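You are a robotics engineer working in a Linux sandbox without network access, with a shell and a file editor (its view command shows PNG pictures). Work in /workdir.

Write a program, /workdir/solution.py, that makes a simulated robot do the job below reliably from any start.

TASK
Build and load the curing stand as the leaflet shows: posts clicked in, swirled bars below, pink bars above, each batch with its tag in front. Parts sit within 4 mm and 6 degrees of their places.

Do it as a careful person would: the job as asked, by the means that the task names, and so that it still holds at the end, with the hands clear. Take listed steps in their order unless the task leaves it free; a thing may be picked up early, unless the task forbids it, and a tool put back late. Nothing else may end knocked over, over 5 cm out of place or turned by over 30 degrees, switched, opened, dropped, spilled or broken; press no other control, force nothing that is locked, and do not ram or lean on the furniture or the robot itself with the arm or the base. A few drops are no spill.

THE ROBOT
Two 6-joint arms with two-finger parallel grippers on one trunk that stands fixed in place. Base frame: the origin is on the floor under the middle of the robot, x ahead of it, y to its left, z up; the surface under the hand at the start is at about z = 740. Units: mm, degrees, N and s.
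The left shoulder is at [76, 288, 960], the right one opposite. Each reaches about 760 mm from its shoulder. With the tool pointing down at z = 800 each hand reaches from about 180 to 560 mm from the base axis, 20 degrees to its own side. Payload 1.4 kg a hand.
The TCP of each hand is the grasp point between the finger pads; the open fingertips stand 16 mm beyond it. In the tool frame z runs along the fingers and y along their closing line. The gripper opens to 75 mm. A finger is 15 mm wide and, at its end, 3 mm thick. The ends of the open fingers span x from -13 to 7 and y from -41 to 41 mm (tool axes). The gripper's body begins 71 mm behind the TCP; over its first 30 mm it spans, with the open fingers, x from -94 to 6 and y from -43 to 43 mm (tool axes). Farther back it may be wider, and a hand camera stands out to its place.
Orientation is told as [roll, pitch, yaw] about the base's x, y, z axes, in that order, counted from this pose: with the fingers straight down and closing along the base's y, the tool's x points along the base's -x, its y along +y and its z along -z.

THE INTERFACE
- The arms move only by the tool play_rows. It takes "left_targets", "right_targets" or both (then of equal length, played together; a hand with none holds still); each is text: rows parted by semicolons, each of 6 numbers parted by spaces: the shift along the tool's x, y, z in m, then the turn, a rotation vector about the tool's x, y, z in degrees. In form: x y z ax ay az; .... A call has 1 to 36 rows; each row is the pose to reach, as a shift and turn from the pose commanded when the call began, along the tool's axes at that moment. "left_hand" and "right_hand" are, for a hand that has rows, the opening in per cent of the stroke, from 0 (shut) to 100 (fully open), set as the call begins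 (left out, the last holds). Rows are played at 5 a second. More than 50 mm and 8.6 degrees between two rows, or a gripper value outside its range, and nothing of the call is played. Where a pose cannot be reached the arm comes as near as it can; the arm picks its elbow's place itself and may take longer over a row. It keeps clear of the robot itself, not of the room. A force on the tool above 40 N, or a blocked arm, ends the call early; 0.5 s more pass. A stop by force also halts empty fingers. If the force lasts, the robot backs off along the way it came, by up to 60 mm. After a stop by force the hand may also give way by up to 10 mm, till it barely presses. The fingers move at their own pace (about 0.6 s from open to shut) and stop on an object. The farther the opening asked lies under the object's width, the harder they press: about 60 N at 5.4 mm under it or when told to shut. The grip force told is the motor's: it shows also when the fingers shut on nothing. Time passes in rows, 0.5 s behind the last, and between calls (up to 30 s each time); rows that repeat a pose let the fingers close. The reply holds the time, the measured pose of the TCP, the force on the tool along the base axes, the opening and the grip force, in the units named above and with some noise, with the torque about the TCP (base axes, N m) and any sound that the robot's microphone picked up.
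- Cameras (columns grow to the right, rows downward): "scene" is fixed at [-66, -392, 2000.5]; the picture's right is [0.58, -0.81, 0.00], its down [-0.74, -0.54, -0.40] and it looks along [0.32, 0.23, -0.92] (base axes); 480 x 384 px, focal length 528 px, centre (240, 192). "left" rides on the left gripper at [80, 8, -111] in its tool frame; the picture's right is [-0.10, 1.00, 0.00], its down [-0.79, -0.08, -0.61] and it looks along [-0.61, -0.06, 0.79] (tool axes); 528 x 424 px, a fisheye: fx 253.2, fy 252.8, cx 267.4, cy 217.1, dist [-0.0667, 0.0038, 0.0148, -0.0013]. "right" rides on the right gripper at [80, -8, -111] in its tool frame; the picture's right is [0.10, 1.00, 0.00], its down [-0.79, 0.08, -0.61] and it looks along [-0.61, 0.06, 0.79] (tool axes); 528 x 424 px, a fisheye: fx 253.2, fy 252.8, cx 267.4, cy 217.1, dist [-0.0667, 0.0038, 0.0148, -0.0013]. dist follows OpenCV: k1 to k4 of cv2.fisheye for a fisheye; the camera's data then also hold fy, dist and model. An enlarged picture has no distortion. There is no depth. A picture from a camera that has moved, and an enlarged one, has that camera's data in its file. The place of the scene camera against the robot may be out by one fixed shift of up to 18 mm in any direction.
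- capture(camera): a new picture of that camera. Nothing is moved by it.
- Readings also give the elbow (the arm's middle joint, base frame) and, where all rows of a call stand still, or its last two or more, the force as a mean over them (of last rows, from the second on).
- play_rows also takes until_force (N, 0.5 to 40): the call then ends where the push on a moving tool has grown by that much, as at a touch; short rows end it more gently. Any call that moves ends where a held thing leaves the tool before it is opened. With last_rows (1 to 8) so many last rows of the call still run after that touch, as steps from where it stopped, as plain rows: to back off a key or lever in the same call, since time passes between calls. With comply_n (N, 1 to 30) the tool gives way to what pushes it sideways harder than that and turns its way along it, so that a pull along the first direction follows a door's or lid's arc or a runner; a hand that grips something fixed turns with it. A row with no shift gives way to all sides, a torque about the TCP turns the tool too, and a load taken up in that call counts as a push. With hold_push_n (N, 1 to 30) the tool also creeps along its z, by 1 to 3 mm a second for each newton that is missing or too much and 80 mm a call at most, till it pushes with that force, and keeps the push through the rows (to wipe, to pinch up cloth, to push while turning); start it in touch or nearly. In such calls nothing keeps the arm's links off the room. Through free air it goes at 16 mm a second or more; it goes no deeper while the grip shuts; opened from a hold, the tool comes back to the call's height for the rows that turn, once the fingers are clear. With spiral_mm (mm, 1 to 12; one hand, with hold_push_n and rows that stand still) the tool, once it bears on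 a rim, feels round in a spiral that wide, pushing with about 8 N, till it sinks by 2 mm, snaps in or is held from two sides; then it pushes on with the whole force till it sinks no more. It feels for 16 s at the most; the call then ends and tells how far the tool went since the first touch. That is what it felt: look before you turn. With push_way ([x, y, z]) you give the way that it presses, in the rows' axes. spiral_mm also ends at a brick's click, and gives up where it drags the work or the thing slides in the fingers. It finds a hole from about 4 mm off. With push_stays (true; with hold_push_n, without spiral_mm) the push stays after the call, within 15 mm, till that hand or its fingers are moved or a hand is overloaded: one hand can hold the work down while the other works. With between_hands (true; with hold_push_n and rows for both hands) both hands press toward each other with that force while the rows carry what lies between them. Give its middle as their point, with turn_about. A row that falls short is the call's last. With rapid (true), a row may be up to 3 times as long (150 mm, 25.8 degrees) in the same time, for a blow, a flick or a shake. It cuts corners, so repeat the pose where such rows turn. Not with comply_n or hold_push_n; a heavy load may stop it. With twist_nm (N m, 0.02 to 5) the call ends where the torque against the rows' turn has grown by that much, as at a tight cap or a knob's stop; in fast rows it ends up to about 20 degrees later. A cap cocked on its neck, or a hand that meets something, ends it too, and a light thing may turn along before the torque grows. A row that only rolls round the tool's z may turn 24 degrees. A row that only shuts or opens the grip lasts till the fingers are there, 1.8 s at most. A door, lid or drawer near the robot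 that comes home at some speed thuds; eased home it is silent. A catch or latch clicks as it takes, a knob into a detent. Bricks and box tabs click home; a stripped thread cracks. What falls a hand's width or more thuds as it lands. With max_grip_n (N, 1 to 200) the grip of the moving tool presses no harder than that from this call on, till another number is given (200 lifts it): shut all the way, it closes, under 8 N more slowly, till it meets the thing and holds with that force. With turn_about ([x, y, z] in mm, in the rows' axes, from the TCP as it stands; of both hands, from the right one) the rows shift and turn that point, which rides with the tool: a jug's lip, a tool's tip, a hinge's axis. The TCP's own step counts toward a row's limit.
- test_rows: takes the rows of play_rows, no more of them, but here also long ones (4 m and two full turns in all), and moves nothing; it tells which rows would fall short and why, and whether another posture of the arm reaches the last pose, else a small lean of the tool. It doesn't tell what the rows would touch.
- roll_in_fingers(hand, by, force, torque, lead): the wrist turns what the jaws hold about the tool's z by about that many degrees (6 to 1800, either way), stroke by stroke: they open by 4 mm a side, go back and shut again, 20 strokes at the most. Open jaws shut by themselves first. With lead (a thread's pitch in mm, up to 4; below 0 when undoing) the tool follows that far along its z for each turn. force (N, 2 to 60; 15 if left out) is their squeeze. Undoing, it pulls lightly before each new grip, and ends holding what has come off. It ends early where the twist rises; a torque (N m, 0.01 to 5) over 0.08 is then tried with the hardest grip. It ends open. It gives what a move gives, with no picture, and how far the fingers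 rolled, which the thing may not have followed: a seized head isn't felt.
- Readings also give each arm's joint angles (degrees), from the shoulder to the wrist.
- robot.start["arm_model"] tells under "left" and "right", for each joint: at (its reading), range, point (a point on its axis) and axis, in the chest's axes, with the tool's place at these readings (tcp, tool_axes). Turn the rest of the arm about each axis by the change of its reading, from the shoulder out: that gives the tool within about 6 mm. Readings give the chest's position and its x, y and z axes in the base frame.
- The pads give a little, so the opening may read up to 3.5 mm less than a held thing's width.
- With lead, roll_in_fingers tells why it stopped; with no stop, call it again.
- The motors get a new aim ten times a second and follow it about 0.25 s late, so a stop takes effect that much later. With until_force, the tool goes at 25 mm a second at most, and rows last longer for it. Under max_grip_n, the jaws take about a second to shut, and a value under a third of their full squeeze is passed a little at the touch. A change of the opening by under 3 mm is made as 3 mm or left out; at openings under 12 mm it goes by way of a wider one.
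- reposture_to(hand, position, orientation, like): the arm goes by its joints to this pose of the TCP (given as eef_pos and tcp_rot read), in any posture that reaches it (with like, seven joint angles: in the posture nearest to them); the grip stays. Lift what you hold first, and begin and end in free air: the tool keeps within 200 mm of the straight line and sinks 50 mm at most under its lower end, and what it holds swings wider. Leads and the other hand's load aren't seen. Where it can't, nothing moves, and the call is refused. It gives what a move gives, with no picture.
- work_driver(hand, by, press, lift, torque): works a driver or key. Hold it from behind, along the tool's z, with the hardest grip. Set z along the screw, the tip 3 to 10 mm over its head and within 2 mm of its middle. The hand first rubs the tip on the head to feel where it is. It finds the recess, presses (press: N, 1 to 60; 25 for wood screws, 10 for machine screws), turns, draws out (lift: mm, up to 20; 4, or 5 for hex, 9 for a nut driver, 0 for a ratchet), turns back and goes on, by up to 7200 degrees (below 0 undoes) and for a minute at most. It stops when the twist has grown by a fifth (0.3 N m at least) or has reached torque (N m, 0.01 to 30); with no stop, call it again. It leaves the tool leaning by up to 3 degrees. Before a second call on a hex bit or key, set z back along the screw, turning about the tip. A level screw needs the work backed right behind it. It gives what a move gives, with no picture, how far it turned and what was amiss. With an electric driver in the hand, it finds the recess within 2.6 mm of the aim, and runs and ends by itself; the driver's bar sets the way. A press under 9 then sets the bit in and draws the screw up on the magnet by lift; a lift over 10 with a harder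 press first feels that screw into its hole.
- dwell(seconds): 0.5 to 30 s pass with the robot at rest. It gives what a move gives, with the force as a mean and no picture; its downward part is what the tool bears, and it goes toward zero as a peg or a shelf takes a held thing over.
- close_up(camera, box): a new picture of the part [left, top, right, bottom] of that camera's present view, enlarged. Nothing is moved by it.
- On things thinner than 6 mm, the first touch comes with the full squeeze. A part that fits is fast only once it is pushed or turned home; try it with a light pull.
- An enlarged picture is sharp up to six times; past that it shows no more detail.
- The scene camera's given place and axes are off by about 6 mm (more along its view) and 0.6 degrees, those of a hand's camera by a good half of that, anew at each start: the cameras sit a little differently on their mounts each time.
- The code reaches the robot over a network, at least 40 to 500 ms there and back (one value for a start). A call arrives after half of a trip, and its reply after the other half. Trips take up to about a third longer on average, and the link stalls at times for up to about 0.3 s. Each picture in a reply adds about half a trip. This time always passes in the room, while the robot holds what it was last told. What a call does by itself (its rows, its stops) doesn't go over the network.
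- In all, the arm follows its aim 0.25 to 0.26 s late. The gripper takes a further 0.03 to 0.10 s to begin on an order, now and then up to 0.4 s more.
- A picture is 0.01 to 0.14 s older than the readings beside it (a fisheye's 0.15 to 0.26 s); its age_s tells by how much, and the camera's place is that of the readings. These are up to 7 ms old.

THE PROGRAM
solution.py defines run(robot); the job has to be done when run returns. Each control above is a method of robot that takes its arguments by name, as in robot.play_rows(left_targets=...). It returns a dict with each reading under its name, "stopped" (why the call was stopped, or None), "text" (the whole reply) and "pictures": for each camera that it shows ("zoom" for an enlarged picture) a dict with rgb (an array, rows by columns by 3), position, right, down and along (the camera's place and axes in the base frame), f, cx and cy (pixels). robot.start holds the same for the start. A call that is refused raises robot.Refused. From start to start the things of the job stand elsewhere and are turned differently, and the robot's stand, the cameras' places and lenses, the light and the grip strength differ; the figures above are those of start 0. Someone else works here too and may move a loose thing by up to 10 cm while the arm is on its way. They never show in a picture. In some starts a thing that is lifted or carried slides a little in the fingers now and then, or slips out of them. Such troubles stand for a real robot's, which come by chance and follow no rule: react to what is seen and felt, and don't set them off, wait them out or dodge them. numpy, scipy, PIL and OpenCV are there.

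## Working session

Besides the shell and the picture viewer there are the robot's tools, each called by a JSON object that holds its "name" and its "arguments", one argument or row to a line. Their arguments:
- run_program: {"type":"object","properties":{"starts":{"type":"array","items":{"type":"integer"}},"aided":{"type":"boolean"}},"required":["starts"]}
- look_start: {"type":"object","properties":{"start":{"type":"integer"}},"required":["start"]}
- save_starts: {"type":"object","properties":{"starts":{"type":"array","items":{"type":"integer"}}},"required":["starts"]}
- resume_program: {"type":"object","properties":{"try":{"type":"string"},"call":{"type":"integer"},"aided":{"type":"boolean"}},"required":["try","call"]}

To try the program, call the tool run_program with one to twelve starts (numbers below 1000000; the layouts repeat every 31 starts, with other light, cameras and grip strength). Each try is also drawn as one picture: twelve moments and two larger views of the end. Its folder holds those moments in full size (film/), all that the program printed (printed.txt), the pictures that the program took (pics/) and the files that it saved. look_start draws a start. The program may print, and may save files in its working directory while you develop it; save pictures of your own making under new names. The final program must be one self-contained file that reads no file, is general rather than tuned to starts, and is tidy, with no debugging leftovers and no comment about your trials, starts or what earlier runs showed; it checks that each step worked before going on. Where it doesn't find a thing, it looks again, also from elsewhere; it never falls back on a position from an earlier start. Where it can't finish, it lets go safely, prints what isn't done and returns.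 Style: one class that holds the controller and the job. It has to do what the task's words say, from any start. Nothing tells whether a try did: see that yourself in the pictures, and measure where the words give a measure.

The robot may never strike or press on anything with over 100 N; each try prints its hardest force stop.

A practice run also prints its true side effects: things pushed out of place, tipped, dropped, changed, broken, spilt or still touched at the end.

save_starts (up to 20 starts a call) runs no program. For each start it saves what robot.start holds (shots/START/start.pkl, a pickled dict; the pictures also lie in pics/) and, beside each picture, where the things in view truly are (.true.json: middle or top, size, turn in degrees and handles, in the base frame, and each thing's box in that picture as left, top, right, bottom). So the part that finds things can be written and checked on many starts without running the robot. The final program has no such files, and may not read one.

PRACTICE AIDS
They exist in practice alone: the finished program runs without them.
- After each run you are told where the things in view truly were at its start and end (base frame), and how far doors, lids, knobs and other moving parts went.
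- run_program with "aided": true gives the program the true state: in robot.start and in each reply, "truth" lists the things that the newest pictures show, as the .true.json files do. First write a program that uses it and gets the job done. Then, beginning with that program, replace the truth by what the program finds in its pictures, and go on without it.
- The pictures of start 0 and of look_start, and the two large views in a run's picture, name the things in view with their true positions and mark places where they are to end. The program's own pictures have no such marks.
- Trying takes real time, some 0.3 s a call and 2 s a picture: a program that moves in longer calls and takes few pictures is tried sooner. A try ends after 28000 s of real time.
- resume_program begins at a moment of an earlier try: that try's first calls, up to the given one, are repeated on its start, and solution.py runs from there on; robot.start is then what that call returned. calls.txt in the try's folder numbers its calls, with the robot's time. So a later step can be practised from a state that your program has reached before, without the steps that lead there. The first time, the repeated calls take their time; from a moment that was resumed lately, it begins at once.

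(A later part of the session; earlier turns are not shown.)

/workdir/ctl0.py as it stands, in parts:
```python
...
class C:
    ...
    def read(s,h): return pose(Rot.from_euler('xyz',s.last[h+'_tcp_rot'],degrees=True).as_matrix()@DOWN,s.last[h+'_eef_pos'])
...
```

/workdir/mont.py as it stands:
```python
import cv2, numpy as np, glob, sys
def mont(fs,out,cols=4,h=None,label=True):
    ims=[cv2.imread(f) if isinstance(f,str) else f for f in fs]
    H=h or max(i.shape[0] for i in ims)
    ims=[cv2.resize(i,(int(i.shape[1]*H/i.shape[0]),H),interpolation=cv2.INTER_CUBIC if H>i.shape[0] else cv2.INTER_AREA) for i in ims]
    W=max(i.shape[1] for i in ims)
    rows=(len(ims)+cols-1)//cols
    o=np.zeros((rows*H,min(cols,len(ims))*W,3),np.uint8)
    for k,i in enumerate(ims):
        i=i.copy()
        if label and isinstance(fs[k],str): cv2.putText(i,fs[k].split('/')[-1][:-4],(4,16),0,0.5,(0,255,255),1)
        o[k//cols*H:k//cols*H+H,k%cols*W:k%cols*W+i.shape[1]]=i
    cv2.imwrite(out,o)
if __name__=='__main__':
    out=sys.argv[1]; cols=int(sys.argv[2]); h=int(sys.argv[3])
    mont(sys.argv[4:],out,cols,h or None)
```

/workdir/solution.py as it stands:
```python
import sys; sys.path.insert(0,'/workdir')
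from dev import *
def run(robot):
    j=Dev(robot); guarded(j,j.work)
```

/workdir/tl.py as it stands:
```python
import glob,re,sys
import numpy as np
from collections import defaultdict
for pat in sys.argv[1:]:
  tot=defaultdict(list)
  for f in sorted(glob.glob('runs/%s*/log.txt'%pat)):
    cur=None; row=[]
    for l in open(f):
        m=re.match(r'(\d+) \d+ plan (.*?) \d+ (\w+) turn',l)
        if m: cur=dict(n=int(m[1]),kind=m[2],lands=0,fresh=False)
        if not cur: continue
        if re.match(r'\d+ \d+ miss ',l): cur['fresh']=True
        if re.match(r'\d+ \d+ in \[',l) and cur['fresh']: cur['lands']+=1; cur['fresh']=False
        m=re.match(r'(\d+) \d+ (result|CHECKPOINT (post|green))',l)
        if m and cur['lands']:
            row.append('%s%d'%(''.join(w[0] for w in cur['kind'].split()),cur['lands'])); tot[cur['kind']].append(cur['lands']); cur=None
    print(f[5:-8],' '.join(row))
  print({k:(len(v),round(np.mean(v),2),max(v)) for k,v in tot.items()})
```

{"name": "run_program", "arguments": {
  "starts": [206,207,210,211,212,214,215,216,219,221,222,223]
}}

```text
start 206: the program ran to its end; ended at 1547 s after 799 calls; force stops 0; side effects: none; picture: runs/068_start206/film.png
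truly, at the start (base frame, mm): bottom slatted shelf middle [452.0, 27.0, 748.0], turned 89.0 degrees; green-ended shelf middle [284.0, 10.0, 748.0], turned -90.0 degrees; swirled soap bar middle [245.0, 270.0, 770.0], turned -99.0 degrees; swirled soap bar middle [316.0, 301.0, 770.0], turned -95.0 degrees; swirled soap bar middle [381.0, 309.0, 770.0], turned -82.0 degrees; swirled soap bar middle [435.0, 295.0, 770.0], turned -95.0 degrees; swirled soap bar middle [500.0, 307.0, 770.0], turned -88.0 degrees; swirled soap bar middle [584.0, 281.0, 770.0], turned -109.0 degrees; batch tag middle [559.0, 172.0, 764.0], turned -87.0 degrees; rose clay soap bar middle [261.0, -278.0, 770.0], turned -84.0 degrees; rose clay soap bar middle [328.0, -246.0, 770.0], turned -94.0 degrees; rose clay soap bar middle [387.0, -210.0, 770.0], turned -95.0 degrees; rose clay soap bar middle [450.0, -205.0, 770.0], turned -87.0 degrees; rose clay soap bar middle [501.0, -253.0, 770.0], turned -91.0 degrees; rose clay soap bar middle [570.0, -235.0, 770.0], turned -68.0 degrees; batch tag middle [574.0, -97.0, 764.0], turned -87.0 degrees
truly, at the end (base frame, mm): bottom slatted shelf middle [451.0, 25.0, 748.0], turned -91.0 degrees; green-ended shelf middle [451.0, 25.0, 851.0], turned -91.0 degrees; swirled soap bar middle [458.0, -95.0, 778.0], turned -1.0 degrees; swirled soap bar middle [457.0, -48.0, 778.0], turned 179.0 degrees; swirled soap bar middle [458.0, 1.0, 778.0], turned -1.0 degrees; swirled soap bar middle [459.0, 49.0, 778.0], turned 179.0 degrees; swirled soap bar middle [459.0, 96.0, 778.0], turned -1.0 degrees; swirled soap bar middle [462.0, 144.0, 778.0], turned 179.0 degrees; batch tag middle [394.0, 26.0, 763.0], turned -91.0 degrees; rose clay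 soap bar middle [461.0, 144.0, 880.0], turned -1.0 degrees; rose clay soap bar middle [461.0, 97.0, 880.0], turned -1.0 degrees; rose clay soap bar middle [459.0, 51.0, 880.0], turned 180.0 degrees; rose clay soap bar middle [459.0, 2.0, 880.0], turned 180.0 degrees; rose clay soap bar middle [459.0, -46.0, 880.0], turned 180.0 degrees; rose clay soap bar middle [457.0, -94.0, 880.0], turned 180.0 degrees; batch tag middle [394.0, 25.0, 865.0], turned -90.0 degrees
The stand is built and loaded.

start 207: the program ran to its end; ended at 1353 s after 687 calls; force stops 0; side effects: none; picture: runs/068_start207/film.png
truly, at the start (base frame, mm): bottom slatted shelf middle [403.0, 20.0, 748.0], turned -90.0 degrees; green-ended shelf middle [251.0, 40.0, 748.0], turned -90.0 degrees; swirled soap bar middle [190.0, 305.0, 770.0], turned -85.0 degrees; swirled soap bar middle [277.0, 313.0, 770.0], turned -103.0 degrees; swirled soap bar middle [334.0, 275.0, 770.0], turned -88.0 degrees; swirled soap bar middle [391.0, 272.0, 770.0], turned -85.0 degrees; swirled soap bar middle [454.0, 295.0, 770.0], turned -91.0 degrees; swirled soap bar middle [543.0, 313.0, 770.0], turned -83.0 degrees; batch tag middle [533.0, 175.0, 764.0], turned -89.0 degrees; rose clay soap bar middle [208.0, -210.0, 770.0], turned -117.0 degrees; rose clay soap bar middle [276.0, -218.0, 770.0], turned -91.0 degrees; rose clay soap bar middle [326.0, -262.0, 770.0], turned -98.0 degrees; rose clay soap bar middle [390.0, -251.0, 770.0], turned -97.0 degrees; rose clay soap bar middle [447.0, -219.0, 770.0], turned -85.0 degrees; rose clay soap bar middle [527.0, -231.0, 770.0], turned -103.0 degrees; batch tag middle [539.0, -95.0, 764.0], turned -89.0 degrees
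truly, at the end (base frame, mm): bottom slatted shelf middle [404.0, 20.0, 748.0], turned -91.0 degrees; green-ended shelf middle [404.0, 21.0, 851.0], turned -90.0 degrees; swirled soap bar middle [412.0, 141.0, 778.0], turned -1.0 degrees; swirled soap bar middle [410.0, -99.0, 778.0], turned 179.0 degrees; swirled soap bar middle [411.0, -52.0, 778.0], turned 0.0 degrees; swirled soap bar middle [411.0, -3.0, 778.0], turned 0.0 degrees; swirled soap bar middle [412.0, 44.0, 778.0], turned -1.0 degrees; swirled soap bar middle [414.0, 91.0, 778.0], turned -1.0 degrees; batch tag middle [347.0, 21.0, 763.0], turned -91.0 degrees; rose clay soap bar middle [413.0, 141.0, 880.0], turned 0.0 degrees; rose clay soap bar middle [412.0, 93.0, 880.0], turned 0.0 degrees; rose clay soap bar middle [413.0, 46.0, 880.0], turned -180.0 degrees; rose clay soap bar middle [413.0, -3.0, 880.0], turned 180.0 degrees; rose clay soap bar middle [413.0, -51.0, 880.0], turned 0.0 degrees; rose clay soap bar middle [410.0, -99.0, 880.0], turned -180.0 degrees; batch tag middle [348.0, 22.0, 865.0], turned -90.0 degrees
The stand is built and loaded.

start 210: the program ran to its end; ended at 1384 s after 763 calls; force stops 0; side effects: none; picture: runs/068_start210/film.png
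truly, at the start (base frame, mm): bottom slatted shelf middle [405.0, -28.0, 748.0], turned -89.0 degrees; green-ended shelf middle [242.0, -25.0, 748.0], turned -91.0 degrees; swirled soap bar middle [213.0, 265.0, 770.0], turned -88.0 degrees; swirled soap bar middle [273.0, 227.0, 770.0], turned -77.0 degrees; swirled soap bar middle [330.0, 226.0, 770.0], turned -87.0 degrees; swirled soap bar middle [388.0, 237.0, 770.0], turned -108.0 degrees; swirled soap bar middle [450.0, 237.0, 770.0], turned -84.0 degrees; swirled soap bar middle [551.0, 243.0, 770.0], turned -71.0 degrees; batch tag middle [516.0, 121.0, 764.0], turned -90.0 degrees; rose clay soap bar middle [218.0, -265.0, 770.0], turned -99.0 degrees; rose clay soap bar middle [273.0, -279.0, 770.0], turned -91.0 degrees; rose clay soap bar middle [338.0, -312.0, 770.0], turned -92.0 degrees; rose clay soap bar middle [386.0, -261.0, 770.0], turned -87.0 degrees; rose clay soap bar middle [456.0, -317.0, 770.0], turned -87.0 degrees; rose clay soap bar middle [507.0, -312.0, 770.0], turned -95.0 degrees; batch tag middle [515.0, -149.0, 764.0], turned -90.0 degrees
truly, at the end (base frame, mm): bottom slatted shelf middle [405.0, -28.0, 748.0], turned -89.0 degrees; green-ended shelf middle [406.0, -28.0, 851.0], turned -89.0 degrees; swirled soap bar middle [415.0, -101.0, 778.0], turned -179.0 degrees; swirled soap bar middle [415.0, -148.0, 778.0], turned -179.0 degrees; swirled soap bar middle [416.0, -52.0, 778.0], turned 1.0 degrees; swirled soap bar middle [413.0, -4.0, 778.0], turned -179.0 degrees; swirled soap bar middle [411.0, 44.0, 778.0], turned 1.0 degrees; swirled soap bar middle [409.0, 92.0, 778.0], turned 1.0 degrees; batch tag middle [349.0, -29.0, 763.0], turned -89.0 degrees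; rose clay soap bar middle [412.0, 91.0, 880.0], turned -178.0 degrees; rose clay soap bar middle [412.0, 45.0, 880.0], turned -178.0 degrees; rose clay soap bar middle [414.0, -3.0, 880.0], turned -178.0 degrees; rose clay soap bar middle [413.0, -51.0, 880.0], turned 2.0 degrees; rose clay soap bar middle [415.0, -100.0, 880.0], turned -178.0 degrees; rose clay soap bar middle [416.0, -147.0, 880.0], turned -178.0 degrees; batch tag middle [349.0, -29.0, 865.0], turned -89.0 degrees
The stand is built and loaded.

start 211: the program ran to its end; ended at 1388 s after 770 calls; force stops 0; side effects: none; picture: runs/068_start211/film.png
truly, at the start (base frame, mm): bottom slatted shelf middle [455.0, 29.0, 748.0], turned -89.0 degrees; green-ended shelf middle [289.0, 22.0, 748.0], turned -92.0 degrees; swirled soap bar middle [240.0, 285.0, 770.0], turned -87.0 degrees; swirled soap bar middle [321.0, 311.0, 770.0], turned -67.0 degrees; swirled soap bar middle [387.0, 259.0, 770.0], turned -100.0 degrees; swirled soap bar middle [445.0, 292.0, 770.0], turned -91.0 degrees; swirled soap bar middle [496.0, 261.0, 770.0], turned -96.0 degrees; swirled soap bar middle [583.0, 306.0, 770.0], turned -92.0 degrees; batch tag middle [575.0, 173.0, 764.0], turned -89.0 degrees; rose clay soap bar middle [242.0, -232.0, 770.0], turned -74.0 degrees; rose clay soap bar middle [326.0, -276.0, 770.0], turned -82.0 degrees; rose clay soap bar middle [382.0, -240.0, 770.0], turned -95.0 degrees; rose clay soap bar middle [434.0, -256.0, 770.0], turned -84.0 degrees; rose clay soap bar middle [502.0, -264.0, 770.0], turned -110.0 degrees; rose clay soap bar middle [609.0, -241.0, 770.0], turned -87.0 degrees; batch tag middle [581.0, -97.0, 764.0], turned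 -89.0 degrees
truly, at the end (base frame, mm): bottom slatted shelf middle [455.0, 28.0, 748.0], turned -90.0 degrees; green-ended shelf middle [455.0, 28.0, 851.0], turned -89.0 degrees; swirled soap bar middle [463.0, -93.0, 778.0], turned 1.0 degrees; swirled soap bar middle [462.0, -43.0, 778.0], turned 1.0 degrees; swirled soap bar middle [461.0, 6.0, 778.0], turned -180.0 degrees; swirled soap bar middle [465.0, 52.0, 778.0], turned 1.0 degrees; swirled soap bar middle [461.0, 101.0, 778.0], turned -180.0 degrees; swirled soap bar middle [463.0, 148.0, 778.0], turned 1.0 degrees; batch tag middle [398.0, 28.0, 763.0], turned -90.0 degrees; rose clay soap bar middle [463.0, 99.0, 880.0], turned 1.0 degrees; rose clay soap bar middle [463.0, 146.0, 880.0], turned 1.0 degrees; rose clay soap bar middle [462.0, 4.0, 880.0], turned -179.0 degrees; rose clay soap bar middle [464.0, -43.0, 880.0], turned -179.0 degrees; rose clay soap bar middle [464.0, -91.0, 880.0], turned -179.0 degrees; rose clay soap bar middle [463.0, 53.0, 880.0], turned 1.0 degrees; batch tag middle [397.0, 27.0, 865.0], turned -90.0 degrees
The stand is built and loaded.

start 212: the program ran to its end; ended at 1185 s after 702 calls; force stops 0; side effects: none; picture: runs/068_start212/film.png
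truly, at the start (base frame, mm): bottom slatted shelf middle [420.0, -74.0, 748.0], turned -90.0 degrees; green-ended shelf middle [268.0, -65.0, 748.0], turned -90.0 degrees; swirled soap bar middle [207.0, 181.0, 770.0], turned -94.0 degrees; swirled soap bar middle [268.0, 172.0, 770.0], turned -94.0 degrees; swirled soap bar middle [328.0, 173.0, 770.0], turned -75.0 degrees; swirled soap bar middle [385.0, 163.0, 770.0], turned -92.0 degrees; swirled soap bar middle [454.0, 193.0, 770.0], turned -104.0 degrees; swirled soap bar middle [589.0, 179.0, 770.0], turned -75.0 degrees; batch tag middle [525.0, 70.0, 764.0], turned -89.0 degrees; rose clay soap bar middle [210.0, -327.0, 770.0], turned -65.0 degrees; rose clay soap bar middle [278.0, -316.0, 770.0], turned -92.0 degrees; rose clay soap bar middle [334.0, -307.0, 770.0], turned -91.0 degrees; rose clay soap bar middle [390.0, -307.0, 770.0], turned -103.0 degrees; rose clay soap bar middle [452.0, -314.0, 770.0], turned -99.0 degrees; rose clay soap bar middle [523.0, -305.0, 770.0], turned -63.0 degrees; batch tag middle [532.0, -200.0, 764.0], turned -89.0 degrees
truly, at the end (base frame, mm): bottom slatted shelf middle [420.0, -73.0, 748.0], turned -90.0 degrees; green-ended shelf middle [420.0, -73.0, 851.0], turned -90.0 degrees; swirled soap bar middle [427.0, -97.0, 778.0], turned 0.0 degrees; swirled soap bar middle [427.0, -194.0, 778.0], turned 180.0 degrees; swirled soap bar middle [427.0, -145.0, 778.0], turned 180.0 degrees; swirled soap bar middle [428.0, -50.0, 778.0], turned 0.0 degrees; swirled soap bar middle [429.0, -2.0, 778.0], turned 179.0 degrees; swirled soap bar middle [429.0, 46.0, 778.0], turned -1.0 degrees; batch tag middle [363.0, -72.0, 763.0], turned -91.0 degrees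; rose clay soap bar middle [427.0, -193.0, 880.0], turned 0.0 degrees; rose clay soap bar middle [429.0, 48.0, 880.0], turned 0.0 degrees; rose clay soap bar middle [428.0, 0.0, 880.0], turned 0.0 degrees; rose clay soap bar middle [427.0, -48.0, 880.0], turned 0.0 degrees; rose clay soap bar middle [428.0, -96.0, 880.0], turned 0.0 degrees; rose clay soap bar middle [427.0, -145.0, 880.0], turned 0.0 degrees; batch tag middle [363.0, -72.0, 865.0], turned -91.0 degrees
The stand is built and loaded.

start 214: the program ran to its end; ended at 1529 s after 787 calls; force stops 0; side effects: none; picture: runs/068_start214/film.png
truly, at the start (base frame, mm): bottom slatted shelf middle [407.0, -55.0, 748.0], turned -91.0 degrees; green-ended shelf middle [242.0, -66.0, 748.0], turned -92.0 degrees; swirled soap bar middle [186.0, 178.0, 770.0], turned -97.0 degrees; swirled soap bar middle [275.0, 199.0, 770.0], turned -98.0 degrees; swirled soap bar middle [337.0, 194.0, 770.0], turned -84.0 degrees; swirled soap bar middle [394.0, 196.0, 770.0], turned -97.0 degrees; swirled soap bar middle [447.0, 177.0, 770.0], turned -84.0 degrees; swirled soap bar middle [620.0, 130.0, 770.0], turned -102.0 degrees; batch tag middle [517.0, 66.0, 764.0], turned -90.0 degrees; rose clay soap bar middle [200.0, -335.0, 770.0], turned -87.0 degrees; rose clay soap bar middle [269.0, -296.0, 770.0], turned -93.0 degrees; rose clay soap bar middle [332.0, -359.0, 770.0], turned -96.0 degrees; rose clay soap bar middle [399.0, -307.0, 770.0], turned -93.0 degrees; rose clay soap bar middle [450.0, -283.0, 770.0], turned -89.0 degrees; rose clay soap bar middle [533.0, -317.0, 770.0], turned -117.0 degrees; batch tag middle [516.0, -204.0, 764.0], turned -90.0 degrees
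truly, at the end (base frame, mm): bottom slatted shelf middle [407.0, -55.0, 748.0], turned -90.0 degrees; green-ended shelf middle [407.0, -54.0, 851.0], turned -90.0 degrees; swirled soap bar middle [415.0, 17.0, 778.0], turned -1.0 degrees; swirled soap bar middle [414.0, -175.0, 778.0], turned 180.0 degrees; swirled soap bar middle [414.0, -127.0, 778.0], turned 179.0 degrees; swirled soap bar middle [414.0, -80.0, 778.0], turned 179.0 degrees; swirled soap bar middle [416.0, -33.0, 778.0], turned -1.0 degrees; swirled soap bar middle [414.0, 66.0, 778.0], turned -1.0 degrees; batch tag middle [351.0, -54.0, 763.0], turned -91.0 degrees; rose clay soap bar middle [414.0, -173.0, 880.0], turned 180.0 degrees; rose clay soap bar middle [416.0, 67.0, 880.0], turned 180.0 degrees; rose clay soap bar middle [417.0, 19.0, 880.0], turned -180.0 degrees; rose clay soap bar middle [415.0, -29.0, 880.0], turned 0.0 degrees; rose clay soap bar middle [414.0, -79.0, 880.0], turned 0.0 degrees; rose clay soap bar middle [416.0, -125.0, 880.0], turned -180.0 degrees; batch tag middle [349.0, -53.0, 865.0], turned -91.0 degrees
The stand is built and loaded.

start 215: the program ran to its end; ended at 1454 s after 690 calls; force stops 0; side effects: none; picture: runs/068_start215/film.png
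truly, at the start (base frame, mm): bottom slatted shelf middle [407.0, -5.0, 748.0], turned -89.0 degrees; green-ended shelf middle [254.0, -20.0, 748.0], turned -90.0 degrees; swirled soap bar middle [186.0, 233.0, 770.0], turned -85.0 degrees; swirled soap bar middle [274.0, 255.0, 770.0], turned -75.0 degrees; swirled soap bar middle [339.0, 233.0, 770.0], turned -95.0 degrees; swirled soap bar middle [390.0, 261.0, 770.0], turned -91.0 degrees; swirled soap bar middle [437.0, 248.0, 770.0], turned -89.0 degrees; swirled soap bar middle [517.0, 249.0, 770.0], turned -97.0 degrees; batch tag middle [533.0, 115.0, 764.0], turned -90.0 degrees; rose clay soap bar middle [220.0, -295.0, 770.0], turned -86.0 degrees; rose clay soap bar middle [270.0, -275.0, 770.0], turned -95.0 degrees; rose clay soap bar middle [328.0, -253.0, 770.0], turned -103.0 degrees; rose clay soap bar middle [405.0, -265.0, 770.0], turned -88.0 degrees; rose clay soap bar middle [459.0, -237.0, 770.0], turned -96.0 degrees; rose clay soap bar middle [547.0, -296.0, 770.0], turned -74.0 degrees; batch tag middle [533.0, -155.0, 764.0], turned -90.0 degrees
truly, at the end (base frame, mm): bottom slatted shelf middle [407.0, -5.0, 748.0], turned -89.0 degrees; green-ended shelf middle [407.0, -6.0, 851.0], turned -89.0 degrees; swirled soap bar middle [412.0, 114.0, 778.0], turned -179.0 degrees; swirled soap bar middle [416.0, -124.0, 778.0], turned 1.0 degrees; swirled soap bar middle [419.0, -78.0, 778.0], turned 1.0 degrees; swirled soap bar middle [416.0, -29.0, 778.0], turned 1.0 degrees; swirled soap bar middle [416.0, 18.0, 778.0], turned 0.0 degrees; swirled soap bar middle [415.0, 67.0, 778.0], turned -179.0 degrees; batch tag middle [350.0, -6.0, 763.0], turned -90.0 degrees; rose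 clay soap bar middle [414.0, 67.0, 880.0], turned -178.0 degrees; rose clay soap bar middle [413.0, 113.0, 880.0], turned 1.0 degrees; rose clay soap bar middle [416.0, 19.0, 880.0], turned -178.0 degrees; rose clay soap bar middle [416.0, -30.0, 880.0], turned 1.0 degrees; rose clay soap bar middle [416.0, -77.0, 880.0], turned -178.0 degrees; rose clay soap bar middle [418.0, -125.0, 880.0], turned 1.0 degrees; batch tag middle [351.0, -6.0, 865.0], turned -89.0 degrees
The stand is built and loaded.

start 216: the program ran to its end; ended at 1370 s after 685 calls; force stops 0; side effects: none; picture: runs/068_start216/film.png
truly, at the start (base frame, mm): bottom slatted shelf middle [415.0, 80.0, 748.0], turned -90.0 degrees; green-ended shelf middle [240.0, 68.0, 748.0], turned -91.0 degrees; swirled soap bar middle [197.0, 332.0, 770.0], turned -107.0 degrees; swirled soap bar middle [282.0, 317.0, 770.0], turned -92.0 degrees; swirled soap bar middle [329.0, 322.0, 770.0], turned -87.0 degrees; swirled soap bar middle [386.0, 327.0, 770.0], turned -83.0 degrees; swirled soap bar middle [456.0, 365.0, 770.0], turned -93.0 degrees; swirled soap bar middle [535.0, 317.0, 770.0], turned -107.0 degrees; batch tag middle [536.0, 222.0, 764.0], turned -93.0 degrees; rose clay soap bar middle [199.0, -202.0, 770.0], turned -65.0 degrees; rose clay soap bar middle [273.0, -216.0, 770.0], turned -99.0 degrees; rose clay soap bar middle [345.0, -220.0, 770.0], turned -90.0 degrees; rose clay soap bar middle [392.0, -169.0, 770.0], turned -95.0 degrees; rose clay soap bar middle [448.0, -148.0, 770.0], turned -85.0 degrees; rose clay soap bar middle [562.0, -180.0, 770.0], turned -100.0 degrees; batch tag middle [519.0, -48.0, 764.0], turned -93.0 degrees
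truly, at the end (base frame, mm): bottom slatted shelf middle [415.0, 80.0, 748.0], turned -90.0 degrees; green-ended shelf middle [415.0, 79.0, 851.0], turned -90.0 degrees; swirled soap bar middle [425.0, 200.0, 778.0], turned 179.0 degrees; swirled soap bar middle [423.0, -41.0, 778.0], turned 0.0 degrees; swirled soap bar middle [425.0, 6.0, 778.0], turned 0.0 degrees; swirled soap bar middle [421.0, 57.0, 778.0], turned 0.0 degrees; swirled soap bar middle [424.0, 103.0, 778.0], turned 0.0 degrees; swirled soap bar middle [422.0, 152.0, 778.0], turned 180.0 degrees; batch tag middle [358.0, 81.0, 763.0], turned -91.0 degrees; rose clay soap bar middle [423.0, -40.0, 880.0], turned -180.0 degrees; rose clay soap bar middle [424.0, 199.0, 880.0], turned 1.0 degrees; rose clay soap bar middle [424.0, 152.0, 880.0], turned 1.0 degrees; rose clay soap bar middle [424.0, 103.0, 880.0], turned -180.0 degrees; rose clay soap bar middle [423.0, 56.0, 880.0], turned -180.0 degrees; rose clay soap bar middle [424.0, 7.0, 880.0], turned -180.0 degrees; batch tag middle [359.0, 78.0, 865.0], turned -90.0 degrees
The stand is built and loaded.

start 219: the program ran to its end; ended at 1322 s after 718 calls; force stops 0; side effects: none; picture: runs/068_start219/film.png
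truly, at the start (base frame, mm): bottom slatted shelf middle [415.0, -20.0, 748.0], turned -90.0 degrees; green-ended shelf middle [267.0, -7.0, 748.0], turned -90.0 degrees; swirled soap bar middle [199.0, 224.0, 770.0], turned -78.0 degrees; swirled soap bar middle [279.0, 245.0, 770.0], turned -85.0 degrees; swirled soap bar middle [339.0, 235.0, 770.0], turned -92.0 degrees; swirled soap bar middle [395.0, 262.0, 770.0], turned -81.0 degrees; swirled soap bar middle [450.0, 240.0, 770.0], turned -95.0 degrees; swirled soap bar middle [562.0, 241.0, 770.0], turned -77.0 degrees; batch tag middle [525.0, 100.0, 764.0], turned -87.0 degrees; rose clay soap bar middle [200.0, -275.0, 770.0], turned -95.0 degrees; rose clay soap bar middle [278.0, -255.0, 770.0], turned -85.0 degrees; rose clay soap bar middle [338.0, -300.0, 770.0], turned -92.0 degrees; rose clay soap bar middle [397.0, -304.0, 770.0], turned -86.0 degrees; rose clay soap bar middle [450.0, -297.0, 770.0], turned -87.0 degrees; rose clay soap bar middle [519.0, -273.0, 770.0], turned -93.0 degrees; batch tag middle [537.0, -170.0, 764.0], turned -87.0 degrees
truly, at the end (base frame, mm): bottom slatted shelf middle [415.0, -20.0, 748.0], turned -90.0 degrees; green-ended shelf middle [415.0, -20.0, 851.0], turned -90.0 degrees; swirled soap bar middle [422.0, 100.0, 778.0], turned 0.0 degrees; swirled soap bar middle [423.0, -140.0, 778.0], turned -180.0 degrees; swirled soap bar middle [423.0, -92.0, 778.0], turned 0.0 degrees; swirled soap bar middle [424.0, -44.0, 778.0], turned 0.0 degrees; swirled soap bar middle [422.0, 5.0, 778.0], turned 179.0 degrees; swirled soap bar middle [422.0, 52.0, 778.0], turned 0.0 degrees; batch tag middle [359.0, -20.0, 763.0], turned -90.0 degrees; rose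 clay soap bar middle [423.0, -139.0, 880.0], turned -179.0 degrees; rose clay soap bar middle [424.0, 100.0, 880.0], turned 1.0 degrees; rose clay soap bar middle [424.0, 53.0, 880.0], turned -179.0 degrees; rose clay soap bar middle [422.0, 4.0, 880.0], turned -179.0 degrees; rose clay soap bar middle [423.0, -43.0, 880.0], turned -179.0 degrees; rose clay soap bar middle [425.0, -91.0, 880.0], turned 1.0 degrees; batch tag middle [358.0, -19.0, 865.0], turned -90.0 degrees
The stand is built and loaded.

start 221: the program ran to its end; ended at 1195 s after 704 calls; force stops 0; side effects: none; picture: runs/068_start221/film.png
truly, at the start (base frame, mm): bottom slatted shelf middle [417.0, 76.0, 748.0], turned -94.0 degrees; green-ended shelf middle [245.0, 84.0, 748.0], turned -89.0 degrees; swirled soap bar middle [201.0, 346.0, 770.0], turned -86.0 degrees; swirled soap bar middle [253.0, 367.0, 770.0], turned -88.0 degrees; swirled soap bar middle [340.0, 316.0, 770.0], turned -94.0 degrees; swirled soap bar middle [392.0, 358.0, 770.0], turned -83.0 degrees; swirled soap bar middle [459.0, 361.0, 770.0], turned -98.0 degrees; swirled soap bar middle [519.0, 352.0, 770.0], turned -85.0 degrees; batch tag middle [544.0, 212.0, 764.0], turned -93.0 degrees; rose clay soap bar middle [213.0, -150.0, 770.0], turned -86.0 degrees; rose clay soap bar middle [273.0, -226.0, 770.0], turned -84.0 degrees; rose clay soap bar middle [325.0, -175.0, 770.0], turned -90.0 degrees; rose clay soap bar middle [389.0, -185.0, 770.0], turned -70.0 degrees; rose clay soap bar middle [455.0, -212.0, 770.0], turned -101.0 degrees; rose clay soap bar middle [545.0, -199.0, 770.0], turned -103.0 degrees; batch tag middle [532.0, -57.0, 764.0], turned -93.0 degrees
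truly, at the end (base frame, mm): bottom slatted shelf middle [418.0, 74.0, 748.0], turned -95.0 degrees; green-ended shelf middle [418.0, 73.0, 851.0], turned -95.0 degrees; swirled soap bar middle [434.0, 193.0, 778.0], turned 175.0 degrees; swirled soap bar middle [416.0, -47.0, 778.0], turned -5.0 degrees; swirled soap bar middle [422.0, 0.0, 778.0], turned -5.0 degrees; swirled soap bar middle [424.0, 48.0, 778.0], turned -5.0 degrees; swirled soap bar middle [428.0, 96.0, 778.0], turned 175.0 degrees; swirled soap bar middle [432.0, 145.0, 778.0], turned -4.0 degrees; batch tag middle [361.0, 79.0, 763.0], turned -94.0 degrees; rose clay soap bar middle [435.0, 191.0, 880.0], turned -5.0 degrees; rose clay soap bar middle [433.0, 145.0, 880.0], turned -5.0 degrees; rose clay soap bar middle [428.0, 97.0, 880.0], turned -4.0 degrees; rose clay soap bar middle [424.0, 48.0, 880.0], turned 176.0 degrees; rose clay soap bar middle [419.0, 1.0, 880.0], turned 176.0 degrees; rose clay soap bar middle [416.0, -47.0, 880.0], turned 176.0 degrees; batch tag middle [361.0, 77.0, 865.0], turned -95.0 degrees
The stand is built and loaded.

start 222: the program ran to its end; ended at 1267 s after 685 calls; force stops 0; side effects: none; picture: runs/068_start222/film.png
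truly, at the start (base frame, mm): bottom slatted shelf middle [415.0, -75.0, 748.0], turned -88.0 degrees; green-ended shelf middle [241.0, -55.0, 748.0], turned -90.0 degrees; swirled soap bar middle [206.0, 214.0, 770.0], turned -107.0 degrees; swirled soap bar middle [270.0, 175.0, 770.0], turned -88.0 degrees; swirled soap bar middle [327.0, 211.0, 770.0], turned -77.0 degrees; swirled soap bar middle [390.0, 211.0, 770.0], turned -93.0 degrees; swirled soap bar middle [458.0, 203.0, 770.0], turned -84.0 degrees; swirled soap bar middle [540.0, 148.0, 770.0], turned -85.0 degrees; batch tag middle [531.0, 52.0, 764.0], turned -89.0 degrees; rose clay soap bar middle [206.0, -312.0, 770.0], turned -98.0 degrees; rose clay soap bar middle [257.0, -355.0, 770.0], turned -91.0 degrees; rose clay soap bar middle [323.0, -336.0, 770.0], turned -80.0 degrees; rose clay soap bar middle [404.0, -325.0, 770.0], turned -94.0 degrees; rose clay soap bar middle [461.0, -348.0, 770.0], turned -85.0 degrees; rose clay soap bar middle [594.0, -321.0, 770.0], turned -102.0 degrees; batch tag middle [534.0, -218.0, 764.0], turned -89.0 degrees
truly, at the end (base frame, mm): bottom slatted shelf middle [415.0, -75.0, 748.0], turned -87.0 degrees; green-ended shelf middle [415.0, -75.0, 851.0], turned -87.0 degrees; swirled soap bar middle [424.0, -97.0, 778.0], turned 3.0 degrees; swirled soap bar middle [428.0, -195.0, 778.0], turned -177.0 degrees; swirled soap bar middle [426.0, -147.0, 778.0], turned -178.0 degrees; swirled soap bar middle [424.0, -51.0, 778.0], turned 2.0 degrees; swirled soap bar middle [419.0, -1.0, 778.0], turned 2.0 degrees; swirled soap bar middle [417.0, 46.0, 778.0], turned 2.0 degrees; batch tag middle [359.0, -77.0, 763.0], turned -87.0 degrees;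 rose clay soap bar middle [428.0, -195.0, 880.0], turned -178.0 degrees; rose clay soap bar middle [417.0, 46.0, 880.0], turned 3.0 degrees; rose clay soap bar middle [419.0, -2.0, 880.0], turned 3.0 degrees; rose clay soap bar middle [420.0, -51.0, 880.0], turned 3.0 degrees; rose clay soap bar middle [423.0, -98.0, 880.0], turned -177.0 degrees; rose clay soap bar middle [426.0, -146.0, 880.0], turned 3.0 degrees; batch tag middle [358.0, -77.0, 865.0], turned -87.0 degrees
The stand is built and loaded.

start 223: the program ran to its end; ended at 1631 s after 850 calls; force stops 0; side effects: none; picture: runs/068_start223/film.png
truly, at the start (base frame, mm): bottom slatted shelf middle [444.0, 89.0, 748.0], turned -86.0 degrees; green-ended shelf middle [252.0, 69.0, 748.0], turned -95.0 degrees; swirled soap bar middle [214.0, 338.0, 770.0], turned -87.0 degrees; swirled soap bar middle [275.0, 323.0, 770.0], turned -74.0 degrees; swirled soap bar middle [334.0, 328.0, 770.0], turned -85.0 degrees; swirled soap bar middle [392.0, 320.0, 770.0], turned -89.0 degrees; swirled soap bar middle [457.0, 353.0, 770.0], turned -102.0 degrees; swirled soap bar middle [566.0, 310.0, 770.0], turned -98.0 degrees; batch tag middle [562.0, 179.0, 764.0], turned -89.0 degrees; rose clay soap bar middle [193.0, -220.0, 770.0], turned -76.0 degrees; rose clay soap bar middle [258.0, -175.0, 770.0], turned -93.0 degrees; rose clay soap bar middle [336.0, -174.0, 770.0], turned -85.0 degrees; rose clay soap bar middle [393.0, -205.0, 770.0], turned -91.0 degrees; rose clay soap bar middle [453.0, -186.0, 770.0], turned -107.0 degrees; rose clay soap bar middle [525.0, -188.0, 770.0], turned -87.0 degrees; batch tag middle [568.0, -91.0, 764.0], turned -89.0 degrees
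truly, at the end (base frame, mm): bottom slatted shelf middle [444.0, 88.0, 748.0], turned -87.0 degrees; green-ended shelf middle [444.0, 88.0, 851.0], turned -86.0 degrees; swirled soap bar middle [460.0, -29.0, 778.0], turned -176.0 degrees; swirled soap bar middle [456.0, 17.0, 778.0], turned 3.0 degrees; swirled soap bar middle [453.0, 66.0, 778.0], turned 3.0 degrees; swirled soap bar middle [452.0, 112.0, 778.0], turned 3.0 degrees; swirled soap bar middle [447.0, 161.0, 778.0], turned -177.0 degrees; swirled soap bar middle [445.0, 208.0, 778.0], turned -176.0 degrees; batch tag middle [388.0, 85.0, 763.0], turned -88.0 degrees; rose clay soap bar middle [459.0, -32.0, 880.0], turned -176.0 degrees; rose clay soap bar middle [446.0, 209.0, 880.0], turned 4.0 degrees; rose clay soap bar middle [448.0, 161.0, 880.0], turned 3.0 degrees; rose clay soap bar middle [452.0, 113.0, 880.0], turned -177.0 degrees; rose clay soap bar middle [455.0, 66.0, 880.0], turned -176.0 degrees; rose clay soap bar middle [457.0, 17.0, 880.0], turned -176.0 degrees; batch tag middle [387.0, 84.0, 865.0], turned -87.0 degrees
The stand is built and loaded.
```

```bash
cd /workdir; cp final_067.py solution.py; grep -E "TROUBLE|STOP|BLOCKED|GIVEUP|Error|refound|refind|drawn" runs/068*/log.txt | grep -v snap | cut -c6-150; python3 tl.py 068; cat > tend.py <<'E'
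import glob,re,sys
import numpy as np
for f in sorted(glob.glob('runs/%s*/calls.txt'%sys.argv[1]))[:1]: print(open(f).read()[:300])
E
ls runs/068_start223 | grep -v "^[ovz]0\|^ck"
```

```text
068_start206/log.txt:28 94 TROUBLE the bottom shelf is not where it was
068_start206/log.txt:31 105 refind bottom shelf 1.00 [-1.21 47.2 1.39 0.37 0.86 0.13]
068_start207/log.txt:131 269 STOP stopped in row 6 (left hand): the held thing left the tool; the commanded pose is now the measured one [] 0.00
068_start207/log.txt:131 269 TROUBLE the swirled bar slipped out
068_start207/log.txt:139 294 refound swirled bar 0.95 [460.1 288.9 769.8] -96.93 [('swirled bar', 0.95), ('swirled bar', 0.95)]
068_start207/log.txt:208 429 drawn [26.0 15.0 0.00] 27.80
068_start207/log.txt:210 434 TROUBLE the fingers have no good hold of the swirled bar
068_start207/log.txt:219 462 refound swirled bar 0.89 [215.3 320.6 770.4] -86.30 [('swirled bar', 0.88), ('swirled bar', 0.89), ('swirled bar', 0
068_start214/log.txt:156 355 drawn [26.0 15.0 0.00] 27.70
068_start214/log.txt:158 359 TROUBLE the fingers have no good hold of the swirled bar
068_start214/log.txt:166 386 refound swirled bar 0.97 [202.8 188.5 770.0] -97.96 [('swirled bar', 0.89), ('swirled bar', 0.8), ('swirled bar', 0.
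068_start214/log.txt:209 468 STOP stopped in row 1 (left hand): the held thing left the tool; the commanded pose is now the measured one [] 27.70
068_start214/log.txt:210 474 drawn [-26.0 15.0 0.00] 27.70
068_start214/log.txt:212 478 TROUBLE the fingers have no good hold of the swirled bar
068_start214/log.txt:220 504 refound swirled bar 0.88 [617.4 126.8 770.0] 76.95 [('swirled bar', 0.4), ('swirled bar', 0.54), ('swirled bar', 0.8
068_start214/log.txt:230 561 drawn [-22.0 0.00 0.00] 27.70
068_start214/log.txt:232 565 TROUBLE the fingers have no good hold of the swirled bar
068_start214/log.txt:240 590 refound swirled bar 0.89 [608.3 130.2 770.0] 76.82 [('swirled bar', 0.7), ('swirled bar', 0.7), ('swirled bar', 0.89
068_start215/log.txt:174 399 drawn [26.0 15.0 0.00] 27.80
068_start215/log.txt:176 404 TROUBLE the fingers have no good hold of the swirled bar
068_start215/log.txt:185 436 refound swirled bar 0.94 [196.1 246.5 770.9] -85.97 [('swirled bar', 0.94), ('swirled bar', 0.94)]
068_start219/log.txt:175 343 drawn [26.0 15.0 0.00] 27.70
068_start219/log.txt:177 349 TROUBLE the fingers have no good hold of the swirled bar
068_start219/log.txt:185 373 refound swirled bar 0.94 [204.8 232.8 770.5] -78.94 [('swirled bar', 0.93), ('swirled bar', 0.94)]
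068_start219/log.txt:644 1177 drawn [30.0 0.00 0.00] 27.70
068_start219/log.txt:646 1182 TROUBLE the fingers have no good hold of the pink bar
068_start219/log.txt:657 1211 refound pink bar 0.91 [206.4 -277.0 770.0] 84.39 [('pink bar', 0.85), ('pink bar', 0.85), ('pink bar', 0.91), ('pin
068_start221/log.txt:439 756 STOP stopped in row 9 (left hand): the held thing left the tool; the commanded pose is now the measured one [] 0.00
068_start221/log.txt:439 756 TROUBLE the green shelf slipped out
068_start221/log.txt:443 768 refind green shelf 1.00 [4.5 0.76 -36.0 0.02 1.15 -0.19]
068_start222/log.txt:610 1102 STOP stopped in row 9 (right hand): the held thing left the tool; the commanded pose is now the measured one [] 0.0
068_start222/log.txt:610 1102 TROUBLE the pink bar slipped out
068_start222/log.txt:621 1133 refound pink bar 0.82 [204.8 -310.2 772.3] 77.40 [('pink bar', 0.82), ('pink bar', 0.71), ('pink bar', 0.71), ('pin
068_start223/log.txt:656 1310 drawn [30.0 0.00 0.00] 27.80
068_start223/log.txt:658 1316 TROUBLE the fingers have no good hold of the pink bar
068_start223/log.txt:671 1352 refound pink bar 0.91 [199.0 -221.6 770.0] -75.90 [('pink bar', 0.72), ('pink bar', 0.7), ('pink bar', 0.91), ('pin
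068_start206 sb2 sb1 sb1 sb1 sb1 sb3 st1 gs2 pb1 pb1 pb3 pb1 pb1 pb1 rt1
068_start207 sb1 sb1 sb1 sb1 sb1 sb1 st1 gs1 pb1 pb1 pb1 pb1 pb1 pb1 rt1
068_start210 sb1 sb1 sb1 sb1 sb1 sb1 st1 gs1 pb9 pb1 pb1 pb1 pb1 pb1 rt1
068_start211 sb1 sb1 sb1 sb1 sb1 sb3 st1 gs5 pb1 pb1 pb1 pb1 pb1 pb1 rt1
068_start212 sb1 sb1 sb2 sb1 sb1 sb1 st1 gs1 pb3 pb1 pb1 pb1 pb1 pb1 rt1
068_start214 sb1 sb1 sb1 sb1 sb1 sb1 st1 gs1 pb1 pb1 pb1 pb1 pb1 pb1 rt3
068_start215 sb1 sb1 sb1 sb1 sb1 sb1 st1 gs1 pb1 pb1 pb1 pb1 pb1 pb1 rt1
068_start216 sb1 sb1 sb1 sb1 sb1 sb1 st1 gs1 pb1 pb1 pb1 pb1 pb2 pb1 rt1
068_start219 sb1 sb1 sb1 sb1 sb1 sb1 st1 gs1 pb1 pb1 pb1 pb1 pb3 pb1 rt1
068_start221 sb1 sb1 sb1 sb1 sb1 sb1 st1 gs1 pb1 pb1 pb1 pb1 pb1 pb1 rt1
068_start222 sb1 sb1 sb1 sb1 sb1 sb1 st1 gs1 pb1 pb1 pb1 pb1 pb1 pb1 rt1
068_start223 sb2 sb1 sb1 sb1 sb1 sb1 st1 gs1 pb1 pb1 pb1 pb1 pb1 pb1 rt3
{'swirled bar': (72, np.float64(1.1), 3), 'swirl tag': (12, np.float64(1.0), 1), 'green shelf': (12, np.float64(1.42), 5), 'pink bar': (72, np.float64(1.21), 9), 'rose tag': (12, np.float64(1.33), 3)}
calls.txt
film
film.png
log.txt
pics
printed.txt
solution.py
```

```bash
cd /workdir && for r in 036_start64 036_start67 031_start37 035_start*; do ls -d runs/$r 2>/dev/null; done; for r in runs/036_start64 runs/036_start67 runs/031_start37 runs/035_start*; do echo $r $(ls $r/o*.jpg | tail -3 | xargs -n1 basename); grep -E "TROUBLE|GIVEUP" $r/log.txt | tail -2 | cut -c1-90; done
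```

```text
runs/036_start64
runs/036_start67
runs/031_start37
runs/035_start33
runs/035_start35
runs/035_start36
runs/035_start37
runs/035_start39
runs/035_start40
runs/036_start64 o0302.jpg o0304.jpg o0306.jpg
297 579 TROUBLE the rose tag is not seen in its place
306 602 GIVEUP the rose tag was not found again
runs/036_start67 o0672.jpg o0674.jpg o0676.jpg
667 934 TROUBLE the rose tag is not seen in its place
676 956 GIVEUP the rose tag was not found again
runs/031_start37 o0832.jpg o0835.jpg o0838.jpg
462 713 TROUBLE the rose tag sits badly
840 1128 TROUBLE the post does not go in
runs/035_start33 o0344.jpg o0346.jpg o0348.jpg
339 550 TROUBLE the rose tag is not seen in its place
348 570 GIVEUP the rose tag was not found again
runs/035_start35 o0327.jpg o0329.jpg o0331.jpg
320 553 TROUBLE the fingers missed the rose tag
331 584 GIVEUP the rose tag was not found again
runs/035_start36 o0322.jpg o0324.jpg o0326.jpg
317 514 TROUBLE the rose tag is not seen in its place
326 534 GIVEUP the rose tag was not found again
runs/035_start37 o0699.jpg o0701.jpg o0703.jpg
703 945 TROUBLE no arm reaches
703 945 GIVEUP no arm reaches
runs/035_start39 o0745.jpg o0751.jpg o0757.jpg
762 1034 TROUBLE the rose tag does not come to rest over the table
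762 1034 GIVEUP the rose tag does not come to rest over the table
runs/035_start40 o0361.jpg o0363.jpg o0365.jpg
354 544 TROUBLE the fingers missed the rose tag
365 574 GIVEUP the rose tag was not found again
```

```bash
cd /workdir && python3 mont.py v/m.jpg 3 420 runs/036_start64/o0302.jpg runs/036_start67/o0672.jpg runs/035_start33/o0344.jpg runs/035_start35/o0327.jpg runs/035_start36/o0322.jpg runs/035_start40/o0361.jpg
```

```text
(no output)
```

View /workdir/v/m.jpg

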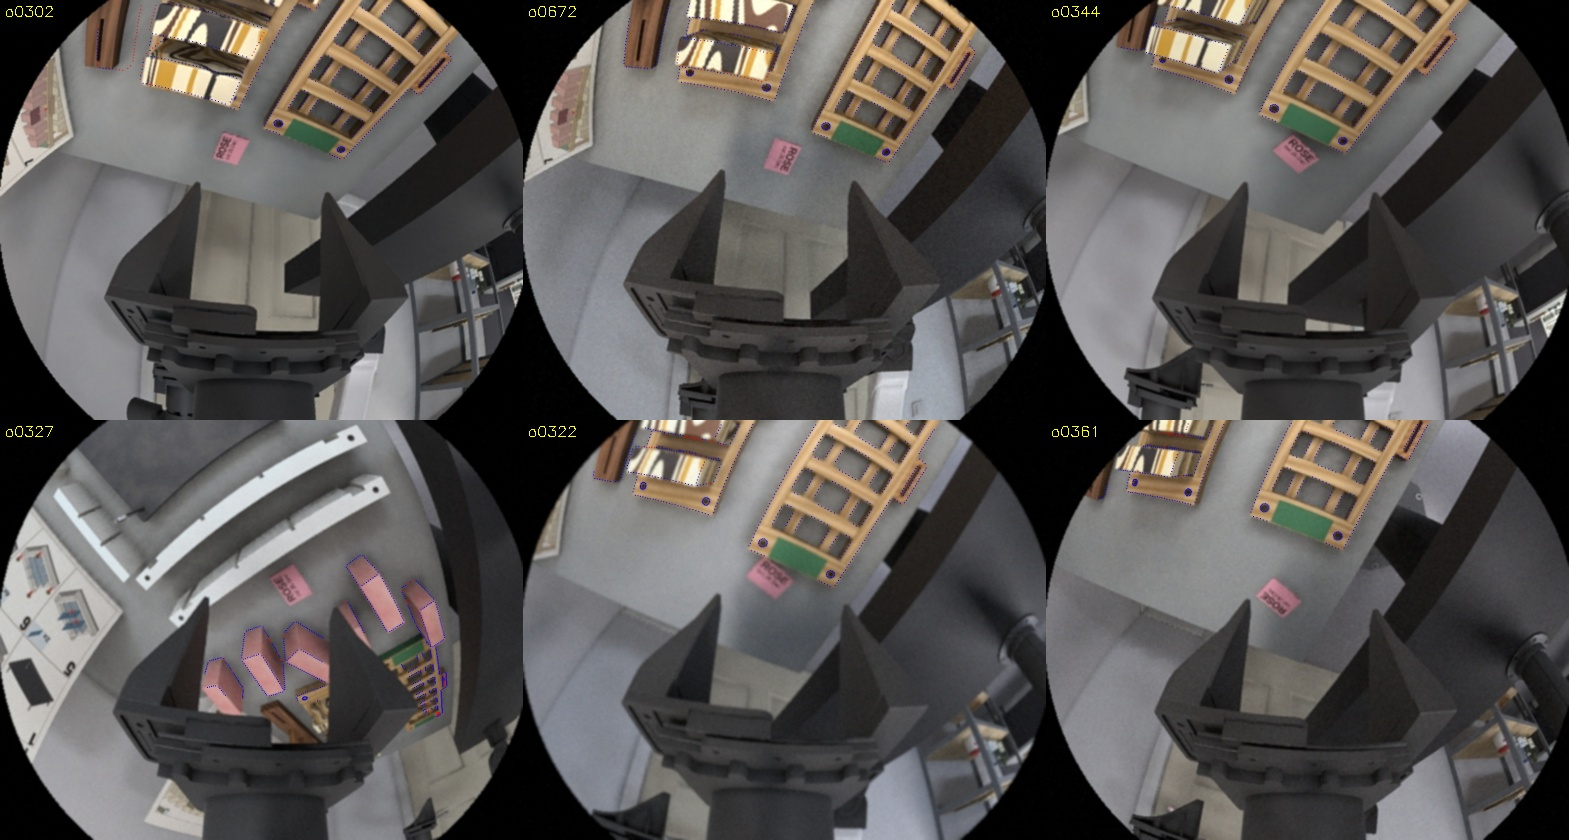

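```bash
cd /workdir && cat parts/a_geometry.py | sed -n 1,133p; cat mkres.sh
```

```text
"""Builds and loads the soap curing stand in the leaflet's order.

The hand cameras fit outline models of the parts.  A Kalman filter learns from these fits how far
each arm truly is from its readings, and every part is steered to its seat by sight.
Units are mm, degrees and N; poses are 4 x 4 matrices in the base frame.
"""
import re
from collections import Counter
from contextlib import suppress
from functools import lru_cache
from itertools import islice, product
from types import SimpleNamespace as Bag

import cv2
import numpy as np
from scipy.spatial.transform import Rotation

TABLE = 740.0
SIDE = {'left': 1, 'right': -1}
DOWN = np.diag([-1.0, 1.0, -1.0])
JOINT_LOW, JOINT_HIGH = np.array([-120, -60, 30, -86, -84, -115]), np.array([120, 110, 165, 86, 84, 115])


# ---------------------------------------------------------------- poses and arm geometry

def rx(a):
    c, s = np.cos(np.radians(a)), np.sin(np.radians(a))
    return np.array([[1, 0, 0], [0, c, -s], [0, s, c]])


def ry(a):
    c, s = np.cos(np.radians(a)), np.sin(np.radians(a))
    return np.array([[c, 0, s], [0, 1, 0], [-s, 0, c]])


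def rz(a):
    c, s = np.cos(np.radians(a)), np.sin(np.radians(a))
    return np.array([[c, -s, 0], [s, c, 0], [0, 0, 1]])


def pose(p=(0, 0, 0), R=np.eye(3)):
    T = np.eye(4)
    T[:3, :3], T[:3, 3] = R, p
    return T


def inv(T):
    return pose(-T[:3, :3].T @ T[:3, 3], T[:3, :3].T)


def apply(T, points):
    return np.asarray(points, float) @ T[:3, :3].T + T[:3, 3]


def nudged(T, step):
    """T shifted, and turned about its own origin, by a step given in the outer frame's axes."""
    return pose(T[:3, 3] + step[:3], Rotation.from_rotvec(step[3:], degrees=True).as_matrix() @ T[:3, :3])


def offset(A, B):
    """The step that nudges A to B."""
    return np.r_[B[:3, 3] - A[:3, 3], Rotation.from_matrix(B[:3, :3] @ A[:3, :3].T).as_rotvec(degrees=True)]


def riding(arm):
    """The matrix that turns a body's step into the step of a point at arm from its origin."""
    rows = np.eye(6)
    rows[:3, 3:] = np.radians(np.cross(arm, np.eye(3)))
    return rows


def raised(T, height):
    return pose((0, 0, height)) @ T


def heading(T):
    return np.degrees(np.arctan2(T[1, 0], T[0, 0]))


def unit(v):
    return v / (np.linalg.norm(v, axis=-1, keepdims=True) + 1e-12)


def tool_turn(yaw=0.0, tilt=0.0):
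    """Fingers down, then swung ahead by tilt about their closing line, then turned by yaw."""
    return rz(yaw) @ ry(-tilt) @ DOWN


def shoulder(hand):
    return np.array([60.0, 300.0 * SIDE[hand], 960.0])


def chain(hand, q):
    """The tool's pose and the Jacobian (mm and degrees per degree) at the six joint angles q."""
    A = rz(q[0])
    B = A @ ry(q[1])
    C = B @ ry(q[2] - 90)
    D = C @ ry(q[3] - 90)
    R = D @ rx(q[4]) @ rz(q[5]) @ DOWN
    links = [shoulder(hand), A @ [20, 0, 0], B @ [0, 0, 264], C @ [245, 0, 60], D @ [0, 0, -74], np.zeros(3)]
    points = np.cumsum(links, 0)
    tcp = points[-1] + R @ [44, 0, 166.3]
    axes = np.array([A[:, 2], A[:, 1], A[:, 1], A[:, 1], D[:, 0], -R[:, 2]])
    return pose(tcp, R), np.c_[np.radians(np.cross(axes, tcp - points)), axes].T


def joints(hand, T, least_bend=0.0):
    """The joint angles that bring the tool to T, or as near as an arm with that bend at the elbow comes."""
    R = T[:3, :3]
    wrist = T[:3, 3] - R @ [44, 0, 166.3] - shoulder(hand)
    swing = np.degrees(np.arctan2(wrist[1], wrist[0]))
    M = rz(-swing) @ R @ DOWN
    pitch = np.degrees(np.arctan2(M[0, 2], M[2, 2]))
    v = rz(-swing) @ wrist + ry(pitch) @ [0, 0, 74] - [20, 0, 0]
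    upper, fore = 264.0, np.hypot(245, 60)
    bend = np.arccos(np.clip((v[0] ** 2 + v[2] ** 2 - upper ** 2 - fore ** 2) / (2 * upper * fore), -1, 1))
    bend = max(bend, np.radians(least_bend))
    lift = np.degrees(np.arctan2(v[0], v[2]) - np.arctan2(fore * np.sin(bend), upper + fore * np.cos(bend)))
    elbow = np.degrees(bend + np.arctan2(60, 245))
    return np.array([swing, lift, elbow, pitch + 180 - lift - elbow,
                     np.degrees(np.arcsin(-M[1, 2])), np.degrees(np.arctan2(M[1, 0], M[1, 1]))])


def friction(q):
    """Degrees by which each joint trails its command; the shoulder's share grows with its load."""
    reach = 20 + 264 * np.sin(np.radians(q[1])) + 252 * np.sin(np.radians(q[1] + q[2] - 14))
    return np.array([0.36, 0.25 + 0.0026 * reach, 0.9, 0.78, 0.68, 0.6])


def joint_margin(q):
    """Degrees left to the nearest end of a joint's useful range; those of a nearly straight elbow count half."""
    return min(((q - JOINT_LOW) / [1, 1, 2, 1, 1, 1]).min(), (JOINT_HIGH - q).min())

#!/bin/sh
# mkres.sh CKPATH 'python statement using j' : writes a resume wrapper as solution.py
cat > solution.py <<EOF
import sys; sys.path.insert(0,'/workdir')
from dev import *
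def run(robot):
    j=Dev.restore(robot,'/workdir/runs/$1.pkl')
    def go():
        $2
    guarded(j,go)
EOF
```

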